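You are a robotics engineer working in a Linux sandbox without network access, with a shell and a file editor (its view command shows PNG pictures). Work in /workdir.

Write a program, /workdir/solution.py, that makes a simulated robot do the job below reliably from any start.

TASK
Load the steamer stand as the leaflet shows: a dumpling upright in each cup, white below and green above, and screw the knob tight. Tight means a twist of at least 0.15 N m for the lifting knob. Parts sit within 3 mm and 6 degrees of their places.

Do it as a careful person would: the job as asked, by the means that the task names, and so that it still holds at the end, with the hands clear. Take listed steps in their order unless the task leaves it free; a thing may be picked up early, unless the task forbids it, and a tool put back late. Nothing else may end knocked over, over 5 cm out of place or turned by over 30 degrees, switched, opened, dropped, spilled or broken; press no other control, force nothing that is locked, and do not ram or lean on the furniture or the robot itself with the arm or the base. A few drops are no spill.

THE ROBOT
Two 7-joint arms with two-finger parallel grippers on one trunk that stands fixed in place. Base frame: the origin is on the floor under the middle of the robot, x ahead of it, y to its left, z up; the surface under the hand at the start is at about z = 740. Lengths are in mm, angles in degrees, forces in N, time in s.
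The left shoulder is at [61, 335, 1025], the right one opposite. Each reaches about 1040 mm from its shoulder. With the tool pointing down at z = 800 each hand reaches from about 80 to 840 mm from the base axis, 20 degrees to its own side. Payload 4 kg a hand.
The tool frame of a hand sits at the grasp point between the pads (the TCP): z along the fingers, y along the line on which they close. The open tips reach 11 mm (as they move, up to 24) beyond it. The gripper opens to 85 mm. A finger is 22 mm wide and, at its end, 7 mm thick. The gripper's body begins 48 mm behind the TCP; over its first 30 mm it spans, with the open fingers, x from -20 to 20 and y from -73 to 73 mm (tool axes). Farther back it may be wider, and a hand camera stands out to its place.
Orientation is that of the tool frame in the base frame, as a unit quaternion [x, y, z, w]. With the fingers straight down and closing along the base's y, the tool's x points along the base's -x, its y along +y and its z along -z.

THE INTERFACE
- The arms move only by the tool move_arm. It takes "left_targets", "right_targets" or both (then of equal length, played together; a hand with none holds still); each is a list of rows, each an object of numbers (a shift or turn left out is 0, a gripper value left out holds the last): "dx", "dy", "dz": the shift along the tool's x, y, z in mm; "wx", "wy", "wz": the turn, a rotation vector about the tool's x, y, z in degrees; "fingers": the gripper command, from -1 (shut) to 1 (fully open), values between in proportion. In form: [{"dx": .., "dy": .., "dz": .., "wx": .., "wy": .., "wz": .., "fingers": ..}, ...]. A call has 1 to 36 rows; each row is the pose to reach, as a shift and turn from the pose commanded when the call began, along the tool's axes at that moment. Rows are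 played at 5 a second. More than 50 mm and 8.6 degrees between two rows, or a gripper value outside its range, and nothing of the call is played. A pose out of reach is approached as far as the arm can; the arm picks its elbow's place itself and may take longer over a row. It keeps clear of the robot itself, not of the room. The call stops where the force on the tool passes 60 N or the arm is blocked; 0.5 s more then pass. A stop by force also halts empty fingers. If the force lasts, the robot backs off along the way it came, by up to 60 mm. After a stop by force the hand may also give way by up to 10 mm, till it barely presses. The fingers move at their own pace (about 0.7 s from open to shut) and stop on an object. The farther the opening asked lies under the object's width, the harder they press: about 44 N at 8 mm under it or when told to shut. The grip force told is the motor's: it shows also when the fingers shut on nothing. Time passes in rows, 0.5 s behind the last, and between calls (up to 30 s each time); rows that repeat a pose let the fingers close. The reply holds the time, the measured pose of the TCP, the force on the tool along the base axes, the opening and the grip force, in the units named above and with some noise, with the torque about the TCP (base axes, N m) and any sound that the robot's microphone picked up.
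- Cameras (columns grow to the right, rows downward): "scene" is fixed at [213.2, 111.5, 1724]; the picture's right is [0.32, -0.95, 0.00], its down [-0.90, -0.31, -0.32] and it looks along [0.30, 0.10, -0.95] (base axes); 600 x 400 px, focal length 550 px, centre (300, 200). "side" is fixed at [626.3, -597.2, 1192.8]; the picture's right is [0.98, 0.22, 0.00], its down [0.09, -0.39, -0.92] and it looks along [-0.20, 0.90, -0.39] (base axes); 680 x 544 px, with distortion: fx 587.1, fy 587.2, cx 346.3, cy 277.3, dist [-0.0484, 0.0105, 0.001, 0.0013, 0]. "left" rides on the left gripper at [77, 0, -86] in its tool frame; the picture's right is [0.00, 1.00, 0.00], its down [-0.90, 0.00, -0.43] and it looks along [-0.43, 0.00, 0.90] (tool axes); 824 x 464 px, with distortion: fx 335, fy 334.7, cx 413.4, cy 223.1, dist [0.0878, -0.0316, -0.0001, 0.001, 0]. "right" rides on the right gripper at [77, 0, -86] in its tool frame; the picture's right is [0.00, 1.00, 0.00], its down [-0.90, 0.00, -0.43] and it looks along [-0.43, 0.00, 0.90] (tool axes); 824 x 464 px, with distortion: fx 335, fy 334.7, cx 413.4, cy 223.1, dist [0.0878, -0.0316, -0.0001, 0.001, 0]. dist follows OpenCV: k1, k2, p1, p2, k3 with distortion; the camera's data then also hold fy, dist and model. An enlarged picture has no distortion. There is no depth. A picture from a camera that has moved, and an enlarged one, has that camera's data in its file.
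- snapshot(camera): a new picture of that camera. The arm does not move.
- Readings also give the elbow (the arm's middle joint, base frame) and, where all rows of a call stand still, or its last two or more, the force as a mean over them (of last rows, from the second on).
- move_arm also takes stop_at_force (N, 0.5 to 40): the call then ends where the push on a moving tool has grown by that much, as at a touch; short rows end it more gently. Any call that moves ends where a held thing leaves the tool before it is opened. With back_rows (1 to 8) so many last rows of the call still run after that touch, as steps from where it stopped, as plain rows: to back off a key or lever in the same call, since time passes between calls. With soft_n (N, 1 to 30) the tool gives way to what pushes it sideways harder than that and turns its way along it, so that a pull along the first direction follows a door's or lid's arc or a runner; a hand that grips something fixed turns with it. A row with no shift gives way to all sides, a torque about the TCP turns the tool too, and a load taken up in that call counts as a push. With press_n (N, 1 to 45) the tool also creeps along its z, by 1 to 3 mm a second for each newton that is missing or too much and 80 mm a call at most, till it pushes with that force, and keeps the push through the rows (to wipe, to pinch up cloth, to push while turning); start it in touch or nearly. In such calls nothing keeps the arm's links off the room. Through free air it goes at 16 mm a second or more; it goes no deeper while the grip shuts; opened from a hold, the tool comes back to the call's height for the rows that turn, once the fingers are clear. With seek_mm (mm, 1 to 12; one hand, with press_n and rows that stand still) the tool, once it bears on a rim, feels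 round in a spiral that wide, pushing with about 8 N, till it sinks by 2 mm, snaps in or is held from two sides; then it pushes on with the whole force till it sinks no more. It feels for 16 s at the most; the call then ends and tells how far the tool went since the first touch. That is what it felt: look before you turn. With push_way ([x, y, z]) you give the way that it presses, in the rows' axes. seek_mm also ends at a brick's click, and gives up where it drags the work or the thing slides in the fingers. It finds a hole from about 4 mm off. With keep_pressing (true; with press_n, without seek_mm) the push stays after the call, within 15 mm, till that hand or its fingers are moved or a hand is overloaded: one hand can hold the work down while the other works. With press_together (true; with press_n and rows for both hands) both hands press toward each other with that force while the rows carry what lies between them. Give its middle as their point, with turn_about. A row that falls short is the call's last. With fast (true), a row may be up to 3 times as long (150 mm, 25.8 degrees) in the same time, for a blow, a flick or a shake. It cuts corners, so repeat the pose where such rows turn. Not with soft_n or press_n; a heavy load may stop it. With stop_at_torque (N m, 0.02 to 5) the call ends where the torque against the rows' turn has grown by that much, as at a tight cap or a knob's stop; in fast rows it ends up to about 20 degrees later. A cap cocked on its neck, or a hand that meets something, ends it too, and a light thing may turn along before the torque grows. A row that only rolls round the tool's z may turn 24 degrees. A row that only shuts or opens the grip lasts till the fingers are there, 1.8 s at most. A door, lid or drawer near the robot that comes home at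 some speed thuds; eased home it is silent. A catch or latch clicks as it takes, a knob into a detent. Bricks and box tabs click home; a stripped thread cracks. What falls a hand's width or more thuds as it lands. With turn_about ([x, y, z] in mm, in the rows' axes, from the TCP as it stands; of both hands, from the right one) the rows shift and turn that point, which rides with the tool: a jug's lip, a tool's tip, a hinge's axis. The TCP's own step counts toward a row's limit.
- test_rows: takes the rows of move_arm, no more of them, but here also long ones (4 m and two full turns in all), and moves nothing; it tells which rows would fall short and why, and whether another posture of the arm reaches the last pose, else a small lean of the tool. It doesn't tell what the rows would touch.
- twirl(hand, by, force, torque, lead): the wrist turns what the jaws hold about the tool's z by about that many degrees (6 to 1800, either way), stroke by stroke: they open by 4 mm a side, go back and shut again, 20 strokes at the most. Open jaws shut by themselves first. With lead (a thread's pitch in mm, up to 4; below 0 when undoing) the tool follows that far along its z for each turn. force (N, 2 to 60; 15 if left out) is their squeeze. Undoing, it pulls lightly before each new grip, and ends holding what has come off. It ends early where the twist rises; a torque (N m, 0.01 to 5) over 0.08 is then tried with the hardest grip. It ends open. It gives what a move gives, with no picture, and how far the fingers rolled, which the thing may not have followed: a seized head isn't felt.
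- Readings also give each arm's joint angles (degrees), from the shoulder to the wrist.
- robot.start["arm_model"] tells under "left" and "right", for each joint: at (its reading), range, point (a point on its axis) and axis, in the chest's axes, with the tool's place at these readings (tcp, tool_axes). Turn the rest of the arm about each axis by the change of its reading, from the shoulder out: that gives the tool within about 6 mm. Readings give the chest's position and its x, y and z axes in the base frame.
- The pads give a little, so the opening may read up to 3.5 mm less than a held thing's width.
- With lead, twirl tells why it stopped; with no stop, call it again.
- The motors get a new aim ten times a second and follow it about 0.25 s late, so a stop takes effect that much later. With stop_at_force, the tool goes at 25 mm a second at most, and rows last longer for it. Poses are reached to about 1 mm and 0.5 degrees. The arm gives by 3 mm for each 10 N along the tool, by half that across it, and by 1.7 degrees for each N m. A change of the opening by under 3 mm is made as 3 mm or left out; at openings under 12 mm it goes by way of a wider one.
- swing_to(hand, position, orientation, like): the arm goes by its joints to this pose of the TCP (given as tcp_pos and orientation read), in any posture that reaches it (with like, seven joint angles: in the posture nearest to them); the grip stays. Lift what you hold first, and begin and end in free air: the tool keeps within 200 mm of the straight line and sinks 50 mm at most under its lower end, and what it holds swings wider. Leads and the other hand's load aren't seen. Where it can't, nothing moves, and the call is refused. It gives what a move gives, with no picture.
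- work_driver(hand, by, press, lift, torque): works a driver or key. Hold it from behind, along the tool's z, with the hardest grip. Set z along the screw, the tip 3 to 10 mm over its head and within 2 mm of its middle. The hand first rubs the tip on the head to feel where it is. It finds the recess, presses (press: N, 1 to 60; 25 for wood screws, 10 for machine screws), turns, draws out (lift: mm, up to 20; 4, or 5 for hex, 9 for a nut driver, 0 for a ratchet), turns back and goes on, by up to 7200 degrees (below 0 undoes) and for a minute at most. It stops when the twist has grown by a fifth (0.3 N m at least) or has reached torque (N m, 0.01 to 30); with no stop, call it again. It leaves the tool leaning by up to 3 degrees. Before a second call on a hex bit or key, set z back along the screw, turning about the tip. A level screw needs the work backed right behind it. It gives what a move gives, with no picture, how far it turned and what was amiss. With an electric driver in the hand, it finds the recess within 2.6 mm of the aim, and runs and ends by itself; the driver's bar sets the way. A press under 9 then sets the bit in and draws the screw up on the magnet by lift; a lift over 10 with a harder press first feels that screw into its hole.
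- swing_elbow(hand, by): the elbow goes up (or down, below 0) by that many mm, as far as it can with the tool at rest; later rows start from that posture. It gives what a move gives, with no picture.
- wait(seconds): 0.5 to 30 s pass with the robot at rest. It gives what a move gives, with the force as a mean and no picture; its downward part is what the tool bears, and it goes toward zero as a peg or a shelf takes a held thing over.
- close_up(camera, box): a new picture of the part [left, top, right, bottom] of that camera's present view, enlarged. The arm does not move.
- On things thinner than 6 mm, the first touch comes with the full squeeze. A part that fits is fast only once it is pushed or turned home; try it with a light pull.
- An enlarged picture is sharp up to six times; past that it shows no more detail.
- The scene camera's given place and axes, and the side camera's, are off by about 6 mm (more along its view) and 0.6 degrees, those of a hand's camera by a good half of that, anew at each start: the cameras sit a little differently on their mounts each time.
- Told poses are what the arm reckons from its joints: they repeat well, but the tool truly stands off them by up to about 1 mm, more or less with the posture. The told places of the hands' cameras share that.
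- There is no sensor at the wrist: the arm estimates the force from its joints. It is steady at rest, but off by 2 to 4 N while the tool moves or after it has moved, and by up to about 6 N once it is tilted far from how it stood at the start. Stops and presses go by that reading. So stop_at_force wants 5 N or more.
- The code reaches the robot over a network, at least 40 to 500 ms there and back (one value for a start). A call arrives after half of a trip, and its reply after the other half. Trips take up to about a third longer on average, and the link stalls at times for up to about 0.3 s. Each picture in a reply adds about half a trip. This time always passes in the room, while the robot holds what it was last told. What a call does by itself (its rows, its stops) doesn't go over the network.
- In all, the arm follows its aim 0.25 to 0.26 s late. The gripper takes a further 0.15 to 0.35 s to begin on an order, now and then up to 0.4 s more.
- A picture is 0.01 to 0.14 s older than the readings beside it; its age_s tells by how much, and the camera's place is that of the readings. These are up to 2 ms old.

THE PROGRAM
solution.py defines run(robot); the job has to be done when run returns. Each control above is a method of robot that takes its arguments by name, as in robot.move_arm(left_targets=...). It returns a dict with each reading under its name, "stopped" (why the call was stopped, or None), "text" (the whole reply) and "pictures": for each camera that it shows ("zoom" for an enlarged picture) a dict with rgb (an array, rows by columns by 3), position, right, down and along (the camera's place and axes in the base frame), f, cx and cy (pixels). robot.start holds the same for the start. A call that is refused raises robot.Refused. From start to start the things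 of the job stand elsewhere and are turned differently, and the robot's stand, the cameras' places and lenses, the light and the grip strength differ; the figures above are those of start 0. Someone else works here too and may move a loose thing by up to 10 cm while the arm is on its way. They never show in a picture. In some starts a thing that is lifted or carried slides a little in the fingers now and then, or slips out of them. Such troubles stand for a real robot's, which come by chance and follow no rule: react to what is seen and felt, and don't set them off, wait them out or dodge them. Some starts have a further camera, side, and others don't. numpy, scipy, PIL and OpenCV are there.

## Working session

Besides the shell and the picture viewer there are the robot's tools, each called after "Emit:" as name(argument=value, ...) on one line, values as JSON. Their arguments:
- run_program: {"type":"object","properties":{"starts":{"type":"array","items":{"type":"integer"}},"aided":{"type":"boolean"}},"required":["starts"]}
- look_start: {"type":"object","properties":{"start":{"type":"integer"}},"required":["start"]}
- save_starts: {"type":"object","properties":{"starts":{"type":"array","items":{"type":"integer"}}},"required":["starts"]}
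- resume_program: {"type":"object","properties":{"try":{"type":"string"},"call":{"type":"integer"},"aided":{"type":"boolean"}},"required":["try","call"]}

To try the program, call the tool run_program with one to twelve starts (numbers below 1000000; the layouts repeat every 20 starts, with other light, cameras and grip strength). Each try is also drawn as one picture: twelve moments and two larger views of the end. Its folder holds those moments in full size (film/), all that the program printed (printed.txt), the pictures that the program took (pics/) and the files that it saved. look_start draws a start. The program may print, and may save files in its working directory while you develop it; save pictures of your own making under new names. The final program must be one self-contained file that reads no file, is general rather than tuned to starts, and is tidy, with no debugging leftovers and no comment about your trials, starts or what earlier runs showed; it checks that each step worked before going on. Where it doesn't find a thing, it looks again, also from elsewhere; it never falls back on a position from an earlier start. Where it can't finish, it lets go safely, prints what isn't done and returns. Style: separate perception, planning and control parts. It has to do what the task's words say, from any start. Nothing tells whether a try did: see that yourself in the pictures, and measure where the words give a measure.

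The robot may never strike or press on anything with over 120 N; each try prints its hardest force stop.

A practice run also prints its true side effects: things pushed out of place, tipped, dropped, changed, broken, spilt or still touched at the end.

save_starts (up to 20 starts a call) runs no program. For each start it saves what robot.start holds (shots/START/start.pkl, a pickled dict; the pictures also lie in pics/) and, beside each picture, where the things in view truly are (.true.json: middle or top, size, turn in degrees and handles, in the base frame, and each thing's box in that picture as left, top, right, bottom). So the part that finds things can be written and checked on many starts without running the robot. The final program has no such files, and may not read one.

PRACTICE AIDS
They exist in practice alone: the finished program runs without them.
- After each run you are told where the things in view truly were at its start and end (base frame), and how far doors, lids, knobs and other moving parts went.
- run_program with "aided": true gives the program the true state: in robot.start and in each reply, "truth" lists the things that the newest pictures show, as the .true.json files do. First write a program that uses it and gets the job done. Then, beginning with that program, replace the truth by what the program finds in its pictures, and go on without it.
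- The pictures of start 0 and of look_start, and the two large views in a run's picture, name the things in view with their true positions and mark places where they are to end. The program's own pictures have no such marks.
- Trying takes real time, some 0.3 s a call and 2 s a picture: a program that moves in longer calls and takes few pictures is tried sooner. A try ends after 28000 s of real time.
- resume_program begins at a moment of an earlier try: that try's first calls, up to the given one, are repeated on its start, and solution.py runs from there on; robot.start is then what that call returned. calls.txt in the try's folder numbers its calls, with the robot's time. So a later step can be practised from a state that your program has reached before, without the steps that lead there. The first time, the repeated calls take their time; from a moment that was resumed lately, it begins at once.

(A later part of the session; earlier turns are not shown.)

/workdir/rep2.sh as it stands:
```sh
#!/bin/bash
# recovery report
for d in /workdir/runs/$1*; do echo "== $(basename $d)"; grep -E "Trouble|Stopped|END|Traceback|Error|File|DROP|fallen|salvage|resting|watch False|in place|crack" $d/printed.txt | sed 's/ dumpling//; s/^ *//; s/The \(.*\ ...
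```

Emit:
run_program(starts=[21,32,23,24,25,26], aided=true)

```text
start 21: the program ran to its end; ended at 771 s after 309 calls; force stops 0; side effects: none; picture: runs/029_start21/film.png
truly, at the start (base frame, mm): steamer stand middle [502.0, 265.0, 793.0], turned -92.0 degrees; short sleeve middle [352.0, 309.0, 758.0], turned -83.0 degrees; steamer plate middle [443.0, 500.0, 751.0], turned -87.0 degrees; white potato dumpling middle [584.0, 539.0, 763.0], turned -90.0 degrees; white potato dumpling middle [584.0, 483.0, 763.0], turned -53.0 degrees; white potato dumpling middle [584.0, 427.0, 763.0], turned -16.0 degrees; white potato dumpling middle [584.0, 371.0, 763.0], turned 21.0 degrees; long sleeve middle [359.0, 252.0, 765.0], turned -83.0 degrees; steamer plate middle [422.0, 54.0, 751.0], turned -86.0 degrees; green potato dumpling middle [584.0, 159.0, 763.0], turned -90.0 degrees; green potato dumpling middle [584.0, 103.0, 763.0], turned -53.0 degrees; green potato dumpling middle [584.0, 47.0, 763.0], turned -16.0 degrees; green potato dumpling middle [584.0, -9.0, 763.0], turned 21.0 degrees; lifting knob middle [366.0, 194.0, 773.0], turned -83.0 degrees; white dumpling board middle [584.0, 455.0, 744.0], turned -90.0 degrees; three well tin middle [410.0, -165.0, 764.0], turned -90.0 degrees
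truly, at the end (base frame, mm): steamer stand middle [502.0, 265.0, 793.0], turned -92.0 degrees; short sleeve middle [502.0, 265.0, 762.0], turned 171.0 degrees; steamer plate middle [503.0, 265.0, 783.0], turned -89.0 degrees; white potato dumpling middle [584.0, 539.0, 763.0], turned -90.0 degrees; white potato dumpling middle [455.0, 508.0, 755.0], turned -77.0 degrees; white potato dumpling middle [470.0, 228.0, 790.0], turned -29.0 degrees; white potato dumpling middle [536.0, 299.0, 790.0], turned 6.0 degrees; long sleeve middle [359.0, 252.0, 765.0], turned -84.0 degrees; steamer plate middle [422.0, 54.0, 751.0], turned -86.0 degrees; green potato dumpling middle [584.0, 159.0, 763.0], turned -90.0 degrees; green potato dumpling middle [584.0, 103.0, 763.0], turned -53.0 degrees; green potato dumpling middle [584.0, 47.0, 763.0], turned -16.0 degrees; green potato dumpling middle [584.0, -9.0, 763.0], turned 21.0 degrees; lifting knob middle [366.0, 194.0, 773.0], turned -83.0 degrees; white dumpling board middle [584.0, 455.0, 744.0], turned -90.0 degrees; peg board middle [359.0, 252.0, 750.0], turned -83.0 degrees
                                                                                                                                                                                                                                                                                                                                                                                                                                                                                                                                                                                                                                                                                                                                                                                                                                                                                                                                                                                                                                                                                                                                                                                                                                                                                                    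                                                                                                                                                                                                                                                                                                                                                                                                                                                                                                                                                                                                                                                                                                                                                                                                                                                                                                                                                                                                                                                                                                                                                                                                                                                                                              .

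start 32: the program ran to its end; ended at 2998 s after 784 calls; force stops 1, the hardest at 80 N; side effects: none; picture: runs/029_start32/film.png
truly, at the start (base frame, mm): steamer stand middle [535.0, 165.0, 793.0], turned -90.0 degrees; short sleeve middle [423.0, 237.0, 758.0], turned -88.0 degrees; steamer plate middle [405.0, 395.0, 751.0], turned -90.0 degrees; white potato dumpling middle [578.0, 457.0, 763.0], turned -92.0 degrees; white potato dumpling middle [576.0, 401.0, 763.0], turned -55.0 degrees; white potato dumpling middle [573.0, 345.0, 763.0], turned -18.0 degrees; white potato dumpling middle [571.0, 289.0, 763.0], turned 19.0 degrees; long sleeve middle [425.0, 179.0, 765.0], turned -88.0 degrees; steamer plate middle [415.0, -86.0, 751.0], turned -92.0 degrees; green potato dumpling middle [574.0, 47.0, 763.0], turned -87.0 degrees; green potato dumpling middle [577.0, -9.0, 763.0], turned -50.0 degrees; green potato dumpling middle [580.0, -65.0, 763.0], turned -13.0 degrees; green potato dumpling middle [583.0, -121.0, 763.0], turned 24.0 degrees; lifting knob middle [427.0, 121.0, 773.0], turned -88.0 degrees; white dumpling board middle [575.0, 373.0, 744.0], turned -92.0 degrees; peg board middle [425.0, 179.0, 750.0], turned -88.0 degrees
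truly, at the end (base frame, mm): steamer stand middle [535.0, 165.0, 793.0], turned -90.0 degrees; short sleeve middle [535.0, 124.0, 761.0], turned -83.0 degrees; steamer plate middle [405.0, 395.0, 751.0], turned -90.0 degrees; white potato dumpling middle [578.0, 457.0, 763.0], turned -92.0 degrees; white potato dumpling middle [576.0, 401.0, 763.0], turned -55.0 degrees; white potato dumpling middle [573.0, 345.0, 763.0], turned -18.0 degrees; white potato dumpling middle [571.0, 289.0, 763.0], turned 19.0 degrees; long sleeve middle [425.0, 179.0, 765.0], turned -88.0 degrees; steamer plate middle [415.0, -86.0, 751.0], turned -92.0 degrees; green potato dumpling middle [574.0, 47.0, 763.0], turned -87.0 degrees; green potato dumpling middle [577.0, -9.0, 763.0], turned -50.0 degrees; green potato dumpling middle [580.0, -65.0, 763.0], turned -13.0 degrees; green potato dumpling middle [583.0, -121.0, 763.0], turned 24.0 degrees; lifting knob middle [427.0, 121.0, 773.0], turned -88.0 degrees; steamer stand leaflet middle [747.0, 94.0, 873.0], turned -91.0 degrees; green dumpling board middle [579.0, -37.0, 744.0], turned -87.0 degrees
                                                                                                                                                                                                                                                                                                                                                                                                                                                                                                                                                                                                                                                                                                                                                                                                                                                                                                                                                                                                                                                                                                                                                                                                                                                                                      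                                                                                                                                                                                                                                                                                                                                                                                                                                                                                                                                                                                                                                                                                                                                                                                                                                                                                                                                                                                                                                                                                                                                                                                                                                                                                                            .

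start 23: the program ran to its end; ended at 2447 s after 947 calls; force stops 0; side effects: none; picture: runs/029_start23/film.png
truly, at the start (base frame, mm): steamer stand middle [506.0, 166.0, 793.0], turned -92.0 degrees; short sleeve middle [298.0, 219.0, 758.0], turned -77.0 degrees; steamer plate middle [351.0, 404.0, 751.0], turned -90.0 degrees; white potato dumpling middle [532.0, 453.0, 763.0], turned -86.0 degrees; white potato dumpling middle [536.0, 397.0, 763.0], turned -49.0 degrees; white potato dumpling middle [540.0, 341.0, 763.0], turned -12.0 degrees; white potato dumpling middle [544.0, 285.0, 763.0], turned 25.0 degrees; long sleeve middle [310.0, 163.0, 765.0], turned -77.0 degrees; steamer plate middle [370.0, -68.0, 751.0], turned -95.0 degrees; green potato dumpling middle [540.0, 56.0, 763.0], turned -92.0 degrees; green potato dumpling middle [538.0, 0.0, 763.0], turned -55.0 degrees; green potato dumpling middle [536.0, -55.0, 763.0], turned -18.0 degrees; green potato dumpling middle [535.0, -111.0, 763.0], turned 19.0 degrees; lifting knob middle [323.0, 106.0, 773.0], turned -77.0 degrees; green dumpling board middle [537.0, -28.0, 744.0], turned -92.0 degrees; peg board middle [310.0, 163.0, 750.0], turned -77.0 degrees
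truly, at the end (base frame, mm): steamer stand middle [508.0, 165.0, 793.0], turned -92.0 degrees; short sleeve middle [508.0, 165.0, 762.0], turned -101.0 degrees; steamer plate middle [508.0, 165.0, 783.0], turned -91.0 degrees; white potato dumpling middle [474.0, 201.0, 790.0], turned -71.0 degrees; white potato dumpling middle [543.0, 133.0, 790.0], turned -153.0 degrees; white potato dumpling middle [474.0, 132.0, 790.0], turned -28.0 degrees; white potato dumpling middle [542.0, 198.0, 790.0], turned 9.0 degrees; long sleeve middle [508.0, 165.0, 802.0], turned -49.0 degrees; steamer plate middle [508.0, 165.0, 830.0], turned -91.0 degrees; green potato dumpling middle [541.0, 198.0, 837.0], turned 29.0 degrees; green potato dumpling middle [475.0, 200.0, 837.0], turned 173.0 degrees; green potato dumpling middle [473.0, 132.0, 837.0], turned 87.0 degrees; green potato dumpling middle [541.0, 132.0, 837.0], turned 19.0 degrees; lifting knob middle [508.0, 165.0, 857.0], turned -121.0 degrees; steamer stand leaflet middle [699.0, 156.0, 873.0], turned -90.0 degrees; white dumpling board middle [538.0, 369.0, 744.0], turned -86.0 degrees
                                                                                                                                                                                                                                                                                                                                                                                                                                                                                                                                                                                                                                                                                                                                                                                                                                                                                                                                                                                                                                                                                                                                                                                                                                                                                    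                                                                                                                                                                                                                                                                                                                                                                                                                                                                                                                                                                                                                                                                                                                                                                                                                                                                                                                                                                                                                                                                                                                                                                                                                                                                                                              .

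start 24: the program ran to its end; ended at 1476 s after 400 calls; force stops 0; side effects: none; picture: runs/029_start24/film.png
truly, at the start (base frame, mm): steamer stand middle [535.0, 165.0, 793.0], turned -90.0 degrees; short sleeve middle [361.0, 158.0, 758.0], turned -95.0 degrees; steamer plate middle [412.0, 390.0, 751.0], turned -103.0 degrees; white potato dumpling middle [573.0, 470.0, 763.0], turned -90.0 degrees; white potato dumpling middle [573.0, 414.0, 763.0], turned -53.0 degrees; white potato dumpling middle [573.0, 358.0, 763.0], turned -16.0 degrees; white potato dumpling middle [572.0, 302.0, 763.0], turned 21.0 degrees; long sleeve middle [356.0, 100.0, 765.0], turned -95.0 degrees; steamer plate middle [400.0, -91.0, 751.0], turned -90.0 degrees; green potato dumpling middle [585.0, 17.0, 763.0], turned -99.0 degrees; green potato dumpling middle [576.0, -39.0, 763.0], turned -62.0 degrees; green potato dumpling middle [568.0, -94.0, 763.0], turned -25.0 degrees; green potato dumpling middle [559.0, -149.0, 763.0], turned 12.0 degrees; lifting knob middle [350.0, 42.0, 773.0], turned -95.0 degrees; peg board middle [356.0, 100.0, 750.0], turned -95.0 degrees; green dumpling board middle [572.0, -66.0, 744.0], turned -99.0 degrees
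truly, at the end (base frame, mm): steamer stand middle [535.0, 165.0, 793.0], turned -90.0 degrees; short sleeve middle [637.0, 201.0, 750.0], turned 5.0 degrees; steamer plate middle [412.0, 390.0, 751.0], turned -103.0 degrees; white potato dumpling middle [573.0, 470.0, 763.0], turned -90.0 degrees; white potato dumpling middle [573.0, 414.0, 763.0], turned -53.0 degrees; white potato dumpling middle [573.0, 358.0, 763.0], turned -16.0 degrees; white potato dumpling middle [572.0, 302.0, 763.0], turned 21.0 degrees; long sleeve middle [356.0, 100.0, 765.0], turned -95.0 degrees; steamer plate middle [400.0, -91.0, 751.0], turned -90.0 degrees; green potato dumpling middle [585.0, 17.0, 763.0], turned -99.0 degrees; green potato dumpling middle [576.0, -39.0, 763.0], turned -62.0 degrees; green potato dumpling middle [568.0, -94.0, 763.0], turned -25.0 degrees; green potato dumpling middle [559.0, -149.0, 763.0], turned 12.0 degrees; lifting knob middle [350.0, 42.0, 773.0], turned -95.0 degrees; steamer stand leaflet middle [745.0, 126.0, 873.0], turned -89.0 degrees; white dumpling board middle [573.0, 386.0, 744.0], turned -90.0 degrees
                                                                                                                                                                                                                                                                                                                                                                                                                                                                                                                                                                                                                                                                                                                                                                                                                                                                                                                                                                                                                                                                                                                                                                                                                                                                                      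                                                                                                                                                                                                                                                                                                                                                                                                                                                                                                                                                                                                                                                                                                                                                                                                                                                                                                                                                                                                                                                                                                                                                                                                                                                                                                            .

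start 25: the program ran to its end; ended at 1688 s after 764 calls; force stops 0; side effects: none; picture: runs/029_start25/film.png
truly, at the start (base frame, mm): steamer stand middle [408.0, 161.0, 793.0], turned 88.0 degrees; short sleeve middle [247.0, 234.0, 758.0], turned -89.0 degrees; steamer plate middle [324.0, 385.0, 751.0], turned 83.0 degrees; white potato dumpling middle [484.0, 439.0, 763.0], turned -90.0 degrees; white potato dumpling middle [484.0, 383.0, 763.0], turned -53.0 degrees; white potato dumpling middle [484.0, 327.0, 763.0], turned -16.0 degrees; white potato dumpling middle [484.0, 271.0, 763.0], turned 21.0 degrees; long sleeve middle [248.0, 176.0, 765.0], turned -89.0 degrees; steamer plate middle [322.0, -59.0, 751.0], turned -165.0 degrees; green potato dumpling middle [484.0, 59.0, 763.0], turned -90.0 degrees; green potato dumpling middle [484.0, 3.0, 763.0], turned -53.0 degrees; green potato dumpling middle [484.0, -53.0, 763.0], turned -16.0 degrees; green potato dumpling middle [484.0, -109.0, 763.0], turned 21.0 degrees; lifting knob middle [248.0, 118.0, 773.0], turned -89.0 degrees; green dumpling board middle [484.0, -25.0, 744.0], turned -90.0 degrees; white dumpling board middle [484.0, 355.0, 744.0], turned -90.0 degrees
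truly, at the end (base frame, mm): steamer stand middle [407.0, 161.0, 793.0], turned 87.0 degrees; short sleeve middle [408.0, 161.0, 762.0], turned -88.0 degrees; steamer plate middle [408.0, 161.0, 783.0], turned 90.0 degrees; white potato dumpling middle [375.0, 195.0, 790.0], turned -46.0 degrees; white potato dumpling middle [441.0, 126.0, 790.0], turned -154.0 degrees; white potato dumpling middle [374.0, 127.0, 790.0], turned 90.0 degrees; white potato dumpling middle [442.0, 194.0, 790.0], turned 18.0 degrees; long sleeve middle [408.0, 160.0, 802.0], turned -37.0 degrees; steamer plate middle [408.0, 160.0, 830.0], turned -180.0 degrees; green potato dumpling middle [440.0, 193.0, 837.0], turned -144.0 degrees; green potato dumpling middle [374.0, 125.0, 837.0], turned 52.0 degrees; green potato dumpling middle [442.0, 125.0, 837.0], turned -6.0 degrees; green potato dumpling middle [374.0, 193.0, 837.0], turned 20.0 degrees; lifting knob middle [407.0, 161.0, 857.0], turned 126.0 degrees; peg board middle [247.0, 176.0, 750.0], turned -89.0 degrees; steamer stand leaflet middle [640.0, 187.0, 873.0], turned -92.0 degrees
                                                                                                                                                                                                                                                                                                                                                                                                                                                                                                                                                                                                                                                                                                                                                                                                                                                                                                                                                                                                                                                                                                                                                                                                                                                                                                 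                                                                                                                                                                                                                                                                                                                                                                                                                                                                                                                                                                                                                                                                                                                                                                                                                                                                                                                                                                                                                                                                                                                                                                                                                                                                                                 .

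start 26: the program ran to its end; ended at 1245 s after 575 calls; force stops 0; side effects: none; picture: runs/029_start26/film.png
truly, at the start (base frame, mm): steamer stand middle [488.0, 166.0, 793.0], turned -91.0 degrees; short sleeve middle [380.0, 225.0, 758.0], turned -91.0 degrees; steamer plate middle [369.0, 398.0, 751.0], turned -94.0 degrees; white potato dumpling middle [518.0, 472.0, 763.0], turned -90.0 degrees; white potato dumpling middle [518.0, 416.0, 763.0], turned -53.0 degrees; white potato dumpling middle [519.0, 360.0, 763.0], turned -16.0 degrees; white potato dumpling middle [519.0, 304.0, 763.0], turned 21.0 degrees; long sleeve middle [379.0, 167.0, 765.0], turned -91.0 degrees; steamer plate middle [395.0, -55.0, 751.0], turned -91.0 degrees; green potato dumpling middle [534.0, 59.0, 763.0], turned -90.0 degrees; green potato dumpling middle [534.0, 3.0, 763.0], turned -53.0 degrees; green potato dumpling middle [534.0, -53.0, 763.0], turned -16.0 degrees; green potato dumpling middle [534.0, -109.0, 763.0], turned 21.0 degrees; lifting knob middle [378.0, 109.0, 773.0], turned -91.0 degrees; white dumpling board middle [518.0, 388.0, 744.0], turned -90.0 degrees; green dumpling board middle [534.0, -25.0, 744.0], turned -90.0 degrees
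truly, at the end (base frame, mm): steamer stand middle [488.0, 166.0, 793.0], turned -93.0 degrees; short sleeve middle [488.0, 166.0, 762.0], turned -95.0 degrees; steamer plate middle [489.0, 166.0, 783.0], turned -95.0 degrees; white potato dumpling middle [457.0, 203.0, 790.0], turned 118.0 degrees; white potato dumpling middle [520.0, 130.0, 790.0], turned -39.0 degrees; white potato dumpling middle [451.0, 135.0, 790.0], turned -32.0 degrees; white potato dumpling middle [525.0, 198.0, 790.0], turned 124.0 degrees; long sleeve middle [488.0, 165.0, 802.0], turned -91.0 degrees; steamer plate middle [487.0, 165.0, 830.0], turned -95.0 degrees; green potato dumpling middle [524.0, 197.0, 837.0], turned 13.0 degrees; green potato dumpling middle [450.0, 135.0, 837.0], turned 57.0 degrees; green potato dumpling middle [519.0, 128.0, 837.0], turned -1.0 degrees; green potato dumpling middle [456.0, 202.0, 837.0], turned 19.0 degrees; lifting knob middle [488.0, 166.0, 857.0], turned 2.0 degrees; peg board middle [379.0, 167.0, 750.0], turned -91.0 degrees; steamer stand leaflet middle [691.0, 132.0, 873.0], turned -89.0 degrees
                                                                                                                                                                                                                                                                                                                                                                                                                                                                                                                                                                                                                                                                                                                                                                                                                                                                                                                                                                                                                                                                                                                                                                                                                                                                                                   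                                                                                                                                                                                                                                                                                                                                                                                                                                                                                                                                                                                                                                                                                                                                                                                                                                                                                                                                                                                                                                                                                                                                                                                                                                                                                               .
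```

```bash
cd /workdir; ./rep2.sh 029_start21 160; ./rep2.sh 029_start32 160 | head -40; ./rep2.sh 029_start24 160 | head -30
```

```text
== 029_start21
DROP short sleeve tilt [353 309 903.]
Trouble: the short sleeve slipped out of the fingers.
#60 fallen short sleeve at [353 309 762.] 3v s=0.63 -> [353 310 759.] err [-0.3 -0.5 1.2] tilt 0.6/0
+short sleeve +plate +white +white 
DROP white over [469 247 900.]
Trouble: the white slipped out of the fingers.
#205 fallen white at [443 260 795.] 3v s=0.56 -> [465 288 798.] err [-1.7 -6.4 8.1] tilt 34.9/143
#211 fallen white at [465 288 798.] 3v s=0.61 -> [467 293 790.] err [ 0.2 -0.8 -0.1] tilt 147.1/143
#217 fallen white at [467 293 790.] 3v s=0.62 -> [467 293 789.] err [-0.3 -0.8 -0.6] tilt 149.3/143
salvage white tilt 149 ang [129 0 0.] w 34.9 gap 11.1 slide False
take white ang [129 0 0.] w 34.9 gap 11.1 slide False watch False
Trouble: the white slipped out of the fingers.
#251 fallen white at [467 293 795.] 3v s=0.64 -> [467 293 789.] err [-0.3 -1 -0.7] tilt 144.8/140
#257 fallen white at [467 293 789.] 3v s=0.65 -> [467 293 789.] err [-0.4 -0.9 -0.5] tilt 144.9/140
salvage white tilt 145 ang [90 0 0.] w 35.6 gap 3.6 slide False
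take white ang [90 0 0.] w 35.6 gap 3.6 slide False watch False
resting [391 405 776.] ang [-105 -18 0.] tilt 127
#282 fallen white at [388 395 755.] 3v s=0.70 -> [387 395 755.] err [ 0.5 -0.5 0.1] tilt 126.0/123
salvage white tilt 126 ang [ 71 -30 -0.] w 35.4 gap 10.2 slide False
take white ang [ 71 -30 -0.] w 35.4 gap 10.2 slide False watch False
resting [459 503 768.] ang [-90 56 0.] tilt 42
Trouble: the white is not where it was.
Trouble: the camera does not get over the table.
Trouble: the camera does not get over the table.
Trouble: the camera does not get over the table.
Trouble: the camera does not get over the table.
Trouble: the camera does not get over the table.
Trouble: the camera does not get over the table.
Trouble: the camera does not get over the table.
Stopped, as a step would not work Not done: fit the white, fit the white dumpling, fit the long sleeve, fit the plate, fit the green dumpling, fit the green dum
END 308 770.7 tight False rolled 0 elbow 448.0 0 wall 609.0 cpu 86
== 029_start32
DROP short sleeve over [536 131 904.]
Trouble: the short sleeve slipped out of the fingers.
#64 fallen short sleeve at [536 131 762.] 3v s=0.48 -> [535 123 761.] err [ 0.1 -0.5 0.3] tilt 3.6/4
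#71 fallen short sleeve at [423 237 762.] 3v s=0.34 -> [410 253 747.] err [-124.5 128.7 -13.7] tilt 86.4/4
#78 fallen short sleeve at [591 131 762.] 3v s=0.30 -> [598 140 773.] err [63.4 16.1 12 ] tilt 96.0/4
#85 fallen short sleeve at [563 179 762.] 3v s=0.29 -> [580 199 781.] err [44.8 75.4 19.8] tilt 69.1/4
#93 fallen short sleeve at [508 179 762.] 3v s=0.28 -> [487 175 750.] err [-48.2 50.9 -10.7] tilt 78.7/4
#100 fallen short sleeve at [481 131 762.] 3v s=0.29 -> [450 121 773.] err [-84.8 -2.9 12.1] tilt 72.3/4
#107 fallen short sleeve at [508 83 762.] 3v s=0.29 -> [526 90 753.] err [ -9.3 -34.2 -7.9] tilt 64.3/4
#114 fallen short sleeve at [563 83 762.] 3v s=0.40 -> [572 59 747.] err [ 36.7 -65.1 -13.6] tilt 69.9/4
#121 fallen short sleeve at [572 59 747.] 3v s=0.38 -> [574 59 739.] err [ 38.8 -65.1 -22.4] tilt 2.0/4
#131 fallen short sleeve at [ 563 -232 762.] 3v s=0.39 -> [ 554 -208 777.] err [ 18.8 -331.8 16.4] tilt 37.1/4
#139 fallen short sleeve at [ 554 -208 777.] 3v s=0.40 -> [ 553 -207 778.] err [ 17.6 -330.5 17.2] tilt 37.1/4
#147 fallen short sleeve at [ 465 -232 762.] 3v s=0.33 -> [ 440 -213 761.] err [-9.470e+01 -3.366e+02 -3.000e-01] tilt 80.6/4
#154 fallen short sleeve at [ 639 -232 762.] 2v s=0.38 -> [ 636 -255 765.] err [ 101.4 -379.5 4.1] tilt 58.4/4
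#162 fallen short sleeve at [ 636 -255 765.] 2v s=0.39 -> [ 639 -257 763.] err [ 103.8 -381.5 2 ] tilt 63.9/4
#170 fallen short sleeve at [ 367 -232 762.] 3v s=0.39 -> [ 400 -226 764.] err [-135.2 -349.6 2.6] tilt 85.5/4
#178 fallen short sleeve at [ 400 -226 764.] 3v s=0.39 -> [ 411 -230 754.] err [-123.6 -353.9 -6.8] tilt 42.0/4
#199 fallen short sleeve at [615 164 762.] 3v s=0.29 -> [603 152 774.] err [68.1 28 12.9] tilt 91.0/4
#206 fallen short sleeve at [591 221 762.] 3v s=0.29 -> [578 211 777.] err [43 87.3 15.9] tilt 69.8/4
#213 fallen short sleeve at [535 244 762.] 3v s=0.29 -> [524 232 776.] err [-11.4 108.4 15.4] tilt 92.4/4
#220 fallen short sleeve at [478 221 762.] 3v s=0.33 -> [465 192 753.] err [-69.9 68.3 -7.7] tilt 62.6/4
#227 fallen short sleeve at [455 164 762.] 3v s=0.44 -> [429 185 777.] err [-106.3 61.5 16.3] tilt 51.0/4
#234 fallen short sleeve at [429 185 777.] 3v s=0.40 -> [422 180 777.] err [-113.4 56.4 16.5] tilt 26.3/4
#240 fallen short sleeve at [641 131 762.] 3v s=0.39 -> [663 119 757.] err [128.5 -4.9 -4.4] tilt 92.1/4
#248 fallen short sleeve at [663 119 757.] 3v s=0.42 -> [662 120 751.] err [127 -3.8 -10.4] tilt 91.5/4
#254 fallen short sleeve at [431 131 762.] 3v s=0.37 -> [438 127 747.] err [-96.7 2.8 -13.8] tilt 79.7/4
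#261 fallen short sleeve at [445 78 762.] 3v s=0.36 -> [439 105 746.] err [-96 -18.8 -15 ] tilt 76.1/4
#268 fallen short sleeve at [483 40 762.] 3v s=0.24 -> [471 13 779.] err [ -63.8 -110.7 18.1] tilt 76.9/4
#275 fallen short sleeve at [536 26 762.] 3v s=0.35 -> [550 57 748.] err [ 15.3 -67 -13.4] tilt 61.5/4
#282 fallen short sleeve at [588 40 762.] 3v s=0.36 -> [597 59 748.] err [ 61.8 -65.2 -13.1] tilt 77.7/4
#290 fallen short sleeve at [627 78 762.] 3v s=0.38 -> [597 60 748.] err [ 62.2 -63.7 -12.7] tilt 74.3/4
Trouble: no short sleeve is to be found.
#306 fallen short sleeve at [536 131 762.] 3v s=0.48 -> [535 124 762.] err [ 0 -0.5 0.6] tilt 3.5/4
#313 fallen short sleeve at [423 237 762.] 3v s=0.34 -> [412 253 747.] err [-123.3 129.1 -14.1] tilt 71.7/4
#320 fallen short sleeve at [591 131 762.] 3v s=0.29 -> [597 138 775.] err [61.7 14.2 13.9] tilt 81.7/4
#327 fallen short sleeve at [563 179 762.] 3v s=0.29 -> [580 199 781.] err [45.2 75 19.8] tilt 72.0/4
#335 fallen short sleeve at [508 179 762.] 3v s=0.27 -> [486 159 754.] err [-49.3 34.6 -7.1] tilt 82.4/4
#342 fallen short sleeve at [481 131 762.] 3v s=0.31 -> [487 151 749.] err [-48.1 27.2 -12.2] tilt 80.2/4
== 029_start24
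DROP short sleeve over [564 155 904.]
Trouble: the short sleeve slipped out of the fingers.
#62 fallen short sleeve at [633 199 762.] 3v s=0.58 -> [639 201 754.] err [ 2.3 -0.3 3.7] tilt 93.7/90
#69 fallen short sleeve at [639 201 754.] 3v s=0.69 -> [637 201 749.] err [ 0.3 -0.1 -0.7] tilt 90.0/90
#76 fallen short sleeve at [637 201 749.] 3v s=0.71 -> [637 201 750.] err [ 0.1 -0.1 0 ] tilt 89.9/90
salvage short sleeve tilt 90 ang [-175 42 0.] w 21.0 gap 5.6 slide False
take short sleeve ang [-175 42 0.] w 21.0 gap 5.6 slide False watch False
Trouble: something is in the hand's way.
#101 fallen short sleeve at [637 201 762.] 3v s=0.71 -> [637 201 750.] err [ 0.3 -0.2 -0.2] tilt 90.0/90
#108 fallen short sleeve at [637 201 750.] 3v s=0.70 -> [637 201 750.] err [ 0.2 -0.2 -0.1] tilt 90.1/90
#115 fallen short sleeve at [637 201 750.] 3v s=0.71 -> [637 201 750.] err [ 0.3 -0.1 -0.1] tilt 90.1/90
salvage short sleeve tilt 90 ang [-175 42 0.] w 21.0 gap 5.6 slide False
take short sleeve ang [-175 42 0.] w 21.0 gap 5.6 slide False watch False
Trouble: something is in the hand's way.
#141 fallen short sleeve at [633 201 762.] 3v s=0.59 -> [639 201 753.] err [ 2.4 -0.1 3.4] tilt 86.6/90
#148 fallen short sleeve at [639 201 753.] 3v s=0.71 -> [637 201 750.] err [ 0.2 0.1 -0.2] tilt 89.9/90
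#155 fallen short sleeve at [637 201 750.] 3v s=0.70 -> [637 201 750.] err [0.2 0 0.1] tilt 90.1/90
salvage short sleeve tilt 90 ang [-175 42 0.] w 21.0 gap 5.5 slide False
take short sleeve ang [-175 42 0.] w 21.0 gap 5.5 slide False watch False
Trouble: something is in the hand's way.
#181 fallen short sleeve at [633 201 762.] 3v s=0.59 -> [639 201 751.] err [1.6 0.1 1.4] tilt 85.8/90
#188 fallen short sleeve at [639 201 751.] 3v s=0.69 -> [637 201 749.] err [ 0.2 -0.1 -0.6] tilt 90.1/90
#195 fallen short sleeve at [637 201 749.] 3v s=0.69 -> [637 201 750.] err [ 0.3 -0 0.2] tilt 90.3/90
salvage short sleeve tilt 90 ang [-176 42 0.] w 21.1 gap 5.3 slide False
take short sleeve ang [-176 42 0.] w 21.1 gap 5.3 slide False watch False
Trouble: something is in the hand's way.
#220 fallen short sleeve at [637 201 762.] 3v s=0.71 -> [637 201 750.] err [ 0.2 0.1 -0 ] tilt 90.0/90
#227 fallen short sleeve at [637 201 750.] 3v s=0.69 -> [637 201 750.] err [ 0.1 -0.1 -0.4] tilt 90.3/90
#234 fallen short sleeve at [637 201 750.] 3v s=0.72 -> [637 201 749.] err [ 0.3 -0.1 -0.6] tilt 90.0/90
```

```bash
cd /workdir; ls; wc -l src/*; cat build.sh; cat src/a_model.py
```

```text
__pycache__
base_dev.py
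build.sh
cache
cam_dev.py
ds.py
kin_dev.py
lib_dev.py
mont.py
pics
rep.sh
rep2.sh
runs
shots
solution.py
src
start0
t1.py
t10.py
t11.py
t12.py
t13.py
t14.py
t15.py
t16.py
t17.py
t18.py
t19.py
t2.py
t20.py
t21.py
t22.py
t23.py
t24.py
t25.py
t26.py
t27.py
t28.py
t29.py
t3.py
t30.py
t31.py
t32.py
t33.py
t34.py
t35.py
t36.py
t37.py
t4.py
t5.py
t6.py
t7.py
t8.py
t9.py
t9b.py
   242 src/a_model.py
   209 src/b1_view.py
   126 src/b2_outline.py
    30 src/b3_pleats.py
    52 src/b3b_fallen.py
   205 src/b4_survey.py
   511 src/c_plan.py
    98 src/d_control.py
   640 src/e_job.py
    71 src/x_dev.py
    23 src/y_inject.py
  2207 total
#!/bin/bash
cd /workdir/src
case "$1" in final) X="";; inject) X="x_dev.py y_inject.py";; *) X="x_dev.py";; esac
cat a_*.py b*.py c_*.py d_*.py e_*.py $X > ../solution.py
cd .. && python -c "import solution" && wc -l solution.py
"""Load the dumpling steamer stand in the leaflet's order and tighten its knob.

The left arm does the work, guided by its hand camera. Lengths are in mm and
angles in degrees. A pose is a 4 x 4 matrix; a part's pose has its origin in the
middle of the part's underside and its z along the part's axis.
"""
import contextlib
import functools
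import itertools
import math
from dataclasses import dataclass, replace

import cv2
import numpy as np
from scipy import ndimage
from scipy.optimize import least_squares
from scipy.spatial import KDTree
from scipy.spatial.transform import Rotation

# =============================================================================
# Models of the parts and of the hand
# =============================================================================


@dataclass(frozen=True)
class Shape:
    """A round part: convex bodies as (height, radius) profiles, and sharp rings on its end faces."""
    bodies: tuple
    rings: tuple = ()


@dataclass(frozen=True, eq=False)
class Kind:
    """A sort of part, and how the fingers take it."""
    name: str
    shape: Shape
    radius: float
    height: float
    pinch_height: float  # of the pinched spot over the part's underside
    pinch_depth: float   # of that spot behind the fingertips
    width: float         # opening that holds the part
    opening: float       # opening that clears the part

    def surface(self):
        """Points on the part's surface, in its own axes."""
        return np.vstack([np.zeros(3)] + [circle(*ring, 24) for body in self.shape.bodies for ring in body])


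@dataclass(eq=False)
class Part:
    """A thing of some kind, where it was last seen."""
    kind: Kind
    pose: np.ndarray

    @property
    def middle(self):
        return carry(self.pose, self.kind.height / 2 * UP)

    @property
    def surface(self):
        return carry(self.pose, self.kind.surface)


def tube(height):
    return Shape((((0, 10), (height, 10)),), ((height, 10), (height, 5.4), (0, 10), (0, 5.4)))


DISC = Shape((((8, 61.7),),))
DISH = Shape((((9, 83), (21, 84)),))
MUSHROOM = Shape((((0, 9), (15.5, 8.7), (29.5, 7.8)),
                  ((29.5, 7.8), (36.5, 15.9), (47, 15.8), (49, 14.1), (50, 13))))
PURSE = Shape((((0, 13), (3, 17.4), (6, 19.5), (9, 20), (12, 19.6), (15, 18.5), (18, 17), (21, 14.4),
                (25, 9.4), (30, 5)),))

STAND = Kind("stand", DISC, 62.0, 12.0, 0.0, 0.0, 0.0, 0.0)
PLATE = Kind("plate", DISH, 84.0, 21.0, 16.0, 5.5, 3.3, 15.0)
SHORT_SLEEVE = Kind("short sleeve", tube(21), 10.0, 21.0, 15.0, 6.0, 19.2, 31.0)
LONG_SLEEVE = Kind("long sleeve", tube(35), 10.0, 35.0, 27.0, 8.0, 19.2, 31.0)
KNOB = Kind("knob", MUSHROOM, 16.0, 50.0, 42.5, 6.5, 31.8, 45.0)
WHITE = Kind("white dumpling", PURSE, 20.0, 30.0, 10.5, 4.0, 36.2, 49.0)
GREEN = Kind("green dumpling", PURSE, 20.0, 30.0, 10.5, 4.0, 36.2, 49.0)
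SLEEVES = (SHORT_SLEEVE, LONG_SLEEVE)
DUMPLINGS = (WHITE, GREEN)
STEPS = (SHORT_SLEEVE, PLATE, *[WHITE] * 4, LONG_SLEEVE, PLATE, *[GREEN] * 4, KNOB)

PLACE_TOLERANCE, TURN_TOLERANCE = 3.0, 6.0
NOMINAL_TABLE = 740.0
BOARD_HEIGHT, CLUTTER_HEIGHT, LEAFLET_LEAN = 8.0, 55.0, 28.0
POST_RADIUS, POST_HEIGHT, PEG_HEIGHT = 4.0, 106.0, 20.0
DUMPLING_GIVE = 3.8
RIM_RADIUS, FLOOR_HEIGHT, HUB_HEIGHT, CUP_HEIGHT = 82.7, 9.8, 12.0, 2.0
THREAD_PITCH, THREAD_LENGTH = 1.25, 7.3
BELLY = np.array([0.0, 0.0, 12.0])
PLEATED_TOP = ((26.8, 7.2), (25.6, 8.7), (24.3, 10.3), (22.8, 12.0), (21.3, 14.0))
CUPS = np.array([(34, 34, CUP_HEIGHT), (-34, -34, CUP_HEIGHT),
                 (34, -34, CUP_HEIGHT), (-34, 34, CUP_HEIGHT)], float)
VENTS = np.array([(a * c - b * s, a * s + b * c, FLOOR_HEIGHT)
                  for c, s in ((1, 0), (0, 1), (-1, 0), (0, -1))
                  for a, b in ((58, 0), (66, -7), (66, 7), (74, -14), (74, 0), (74, 14))], float)

UP = np.array([0.0, 0.0, 1.0])
LEVEL = np.eye(3)[:2]
TOOL_DOWN = np.diag([-1.0, 1.0, -1.0])
FULL_OPENING = 85.0
CAMERA, GAZE = np.array([77.0, 0.0, -86.0]), np.array([-0.25, 0.0, 0.97])
WRIST_LENGTH = 310.0


def pose(position=(0, 0, 0), rotation=np.eye(3)):
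    matrix = np.eye(4)
    matrix[:3, :3], matrix[:3, 3] = rotation, position
    return matrix


def carry(matrix, points):
    """Express points, given in a pose's own axes, in the pose's parent frame."""
    return np.asarray(points, float) @ matrix[:3, :3].T + matrix[:3, 3]


def shifted(matrix, shift):
    return pose(matrix[:3, 3] + shift, matrix[:3, :3])


def at_height(matrix, z):
    return shifted(matrix, (z - matrix[2, 3]) * UP)


def turn(vector):
    return Rotation.from_rotvec(vector, degrees=True).as_matrix()


def unit(vector):
    return vector / np.linalg.norm(vector, axis=-1, keepdims=True)


def heading(angle):
    return np.array([math.cos(math.radians(angle)), math.sin(math.radians(angle)), 0.0])


def circle(height, radius, count=72):
    angles = np.linspace(0, 2 * np.pi, count, endpoint=False)
    return np.stack([radius * np.cos(angles), radius * np.sin(angles), np.full(count, float(height))], -1)


def bearing(vector):
    return math.degrees(math.atan2(vector[1], vector[0]))


def wrap(angle, period=360.0):
    return (angle + period / 2) % period - period / 2


def tilt(matrix):
    return math.degrees(math.acos(np.clip(matrix[2, 2], -1.0, 1.0)))


def levelling(axis):
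    """The least rotation that brings an axis upright."""
    return Rotation.align_vectors([UP], [axis])[0].as_matrix()


def apart(a, b):
    """Horizontal distance between two poses."""
    return float(np.linalg.norm(a[:2, 3] - b[:2, 3]))


def difference(a, b, axis_only=False):
    """The distance between two poses, and the angle between them or between their z axes."""
    change = np.linalg.inv(a) @ b
    angle = tilt(change) if axis_only else math.degrees(Rotation.from_matrix(change[:3, :3]).magnitude())
    return float(np.linalg.norm(change[:3, 3])), angle


def tool_pose(position, yaw, pitch=0.0, roll=0.0):
    """Fingers down; a positive pitch swings the hand camera over the fingertips."""
    lean = Rotation.from_euler("ZYX", [yaw, pitch, roll], degrees=True).as_matrix()
    return pose(position, lean @ TOOL_DOWN)


def tool_angles(tool):
    return Rotation.from_matrix(tool[:3, :3] @ TOOL_DOWN).as_euler("ZYX", degrees=True)


def tip_reach(opening):
    """How far the fingertips stand beyond the TCP; they swing on a linkage."""
    return math.sqrt(57.15 ** 2 - (opening / 2 - 5.0) ** 2) - 33.0


def hand_boxes(opening):
    """Boxes (x, y and z ranges in the tool frame) that together cover the hand."""
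    tip, gap = tip_reach(opening), opening / 2
    finger = [((-11, 11), (gap, gap + 7), (tip - 37, tip - 3)),
              ((-7, 7), (gap, gap + 7), (tip - 3, tip)),
              ((-8, 8), (gap + 7, gap + 13), (tip - 37, tip - 7)),
              ((-14, 14), (gap, gap + 18), (tip - 48, tip - 35)),
              ((-14, 14), (gap + 18, gap + 35), (tip - 62, tip - 40)),
              ((-18, 18), (30, 63 + gap / 4), (-80, tip - 62))]
    other = [(x, (-y[1], -y[0]), z) for x, y, z in finger]
    body = [((-20, 20), (-30, 30), (-95, -48)),
            ((-54, -30), (-17, 17), (-120, -78)),
            ((60, 98), (-13, 13), (-116, -80)),
            ((-38, 38), (-38, 38), (-135, -95)),
            ((-38, 80), (-43, 43), (-165, -135)),
            ((-48, 48), (-48, 48), (-240, -165)),
            ((-58, 58), (-58, 58), (-WRIST_LENGTH, -240))]
    return finger + other + body


class Linkage:
    """An arm's chain of joints."""

    def __init__(self, start, side):
        model, chest = start["arm_model"][side], np.array(start["chest position"])
        self.rest, self.limits = np.array(model["at"]), np.array(model["range"])
        self.points, self.axes = np.array(model["point"]) + chest, unit(np.array(model["axis"]))
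        self.tool = pose(np.array(model["tcp"]) + chest, np.array(model["tool_axes"]).T)
        self.shoulder = self.points[1]

    def forward(self, joints):
        """The tool's pose, and each joint's place."""
        link, points = np.eye(4), []
        for point, rotation in zip(self.points, turn(self.axes * (joints - self.rest)[:, None])):
            points.append(carry(link, point))
            link = link @ pose(point - rotation @ point, rotation)
        return link @ self.tool, np.array(points)

    def posture(self, tool):
        """The joints that bring the tool to a pose with the elbow at its highest; None if out of reach."""
        facing = bearing(tool[:3, 3] - WRIST_LENGTH * tool[:3, 2] - self.shoulder)
        joints = np.array([0.0, 30.0, 0.0, 90.0, 0.0, 60.0, 0.0])
        joints[0] = wrap(facing - bearing(self.forward(joints)[0][:3, 3] - self.shoulder)) * self.axes[0, 2]
        joints[6] = wrap(tool_angles(tool)[0] - tool_angles(self.forward(joints)[0])[0]) * np.sign(self.axes[6, 2])

        def misfit(joints):
            reached, points = self.forward(joints)
            twist = Rotation.from_matrix(reached[:3, :3] @ tool[:3, :3].T).as_rotvec(degrees=True)
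            return np.r_[reached[:3, 3] - tool[:3, 3], 5.0 * twist, (points[3] - self.shoulder) @ heading(facing + 90)]

        low, high = self.limits.T + [[2.0], [-2.0]]
        solution = least_squares(misfit, np.clip(joints, low + 1, high - 1), bounds=(low, high), max_nfev=30)
        return solution.x if np.abs(solution.fun[:6]).max() < 2.0 else None
```

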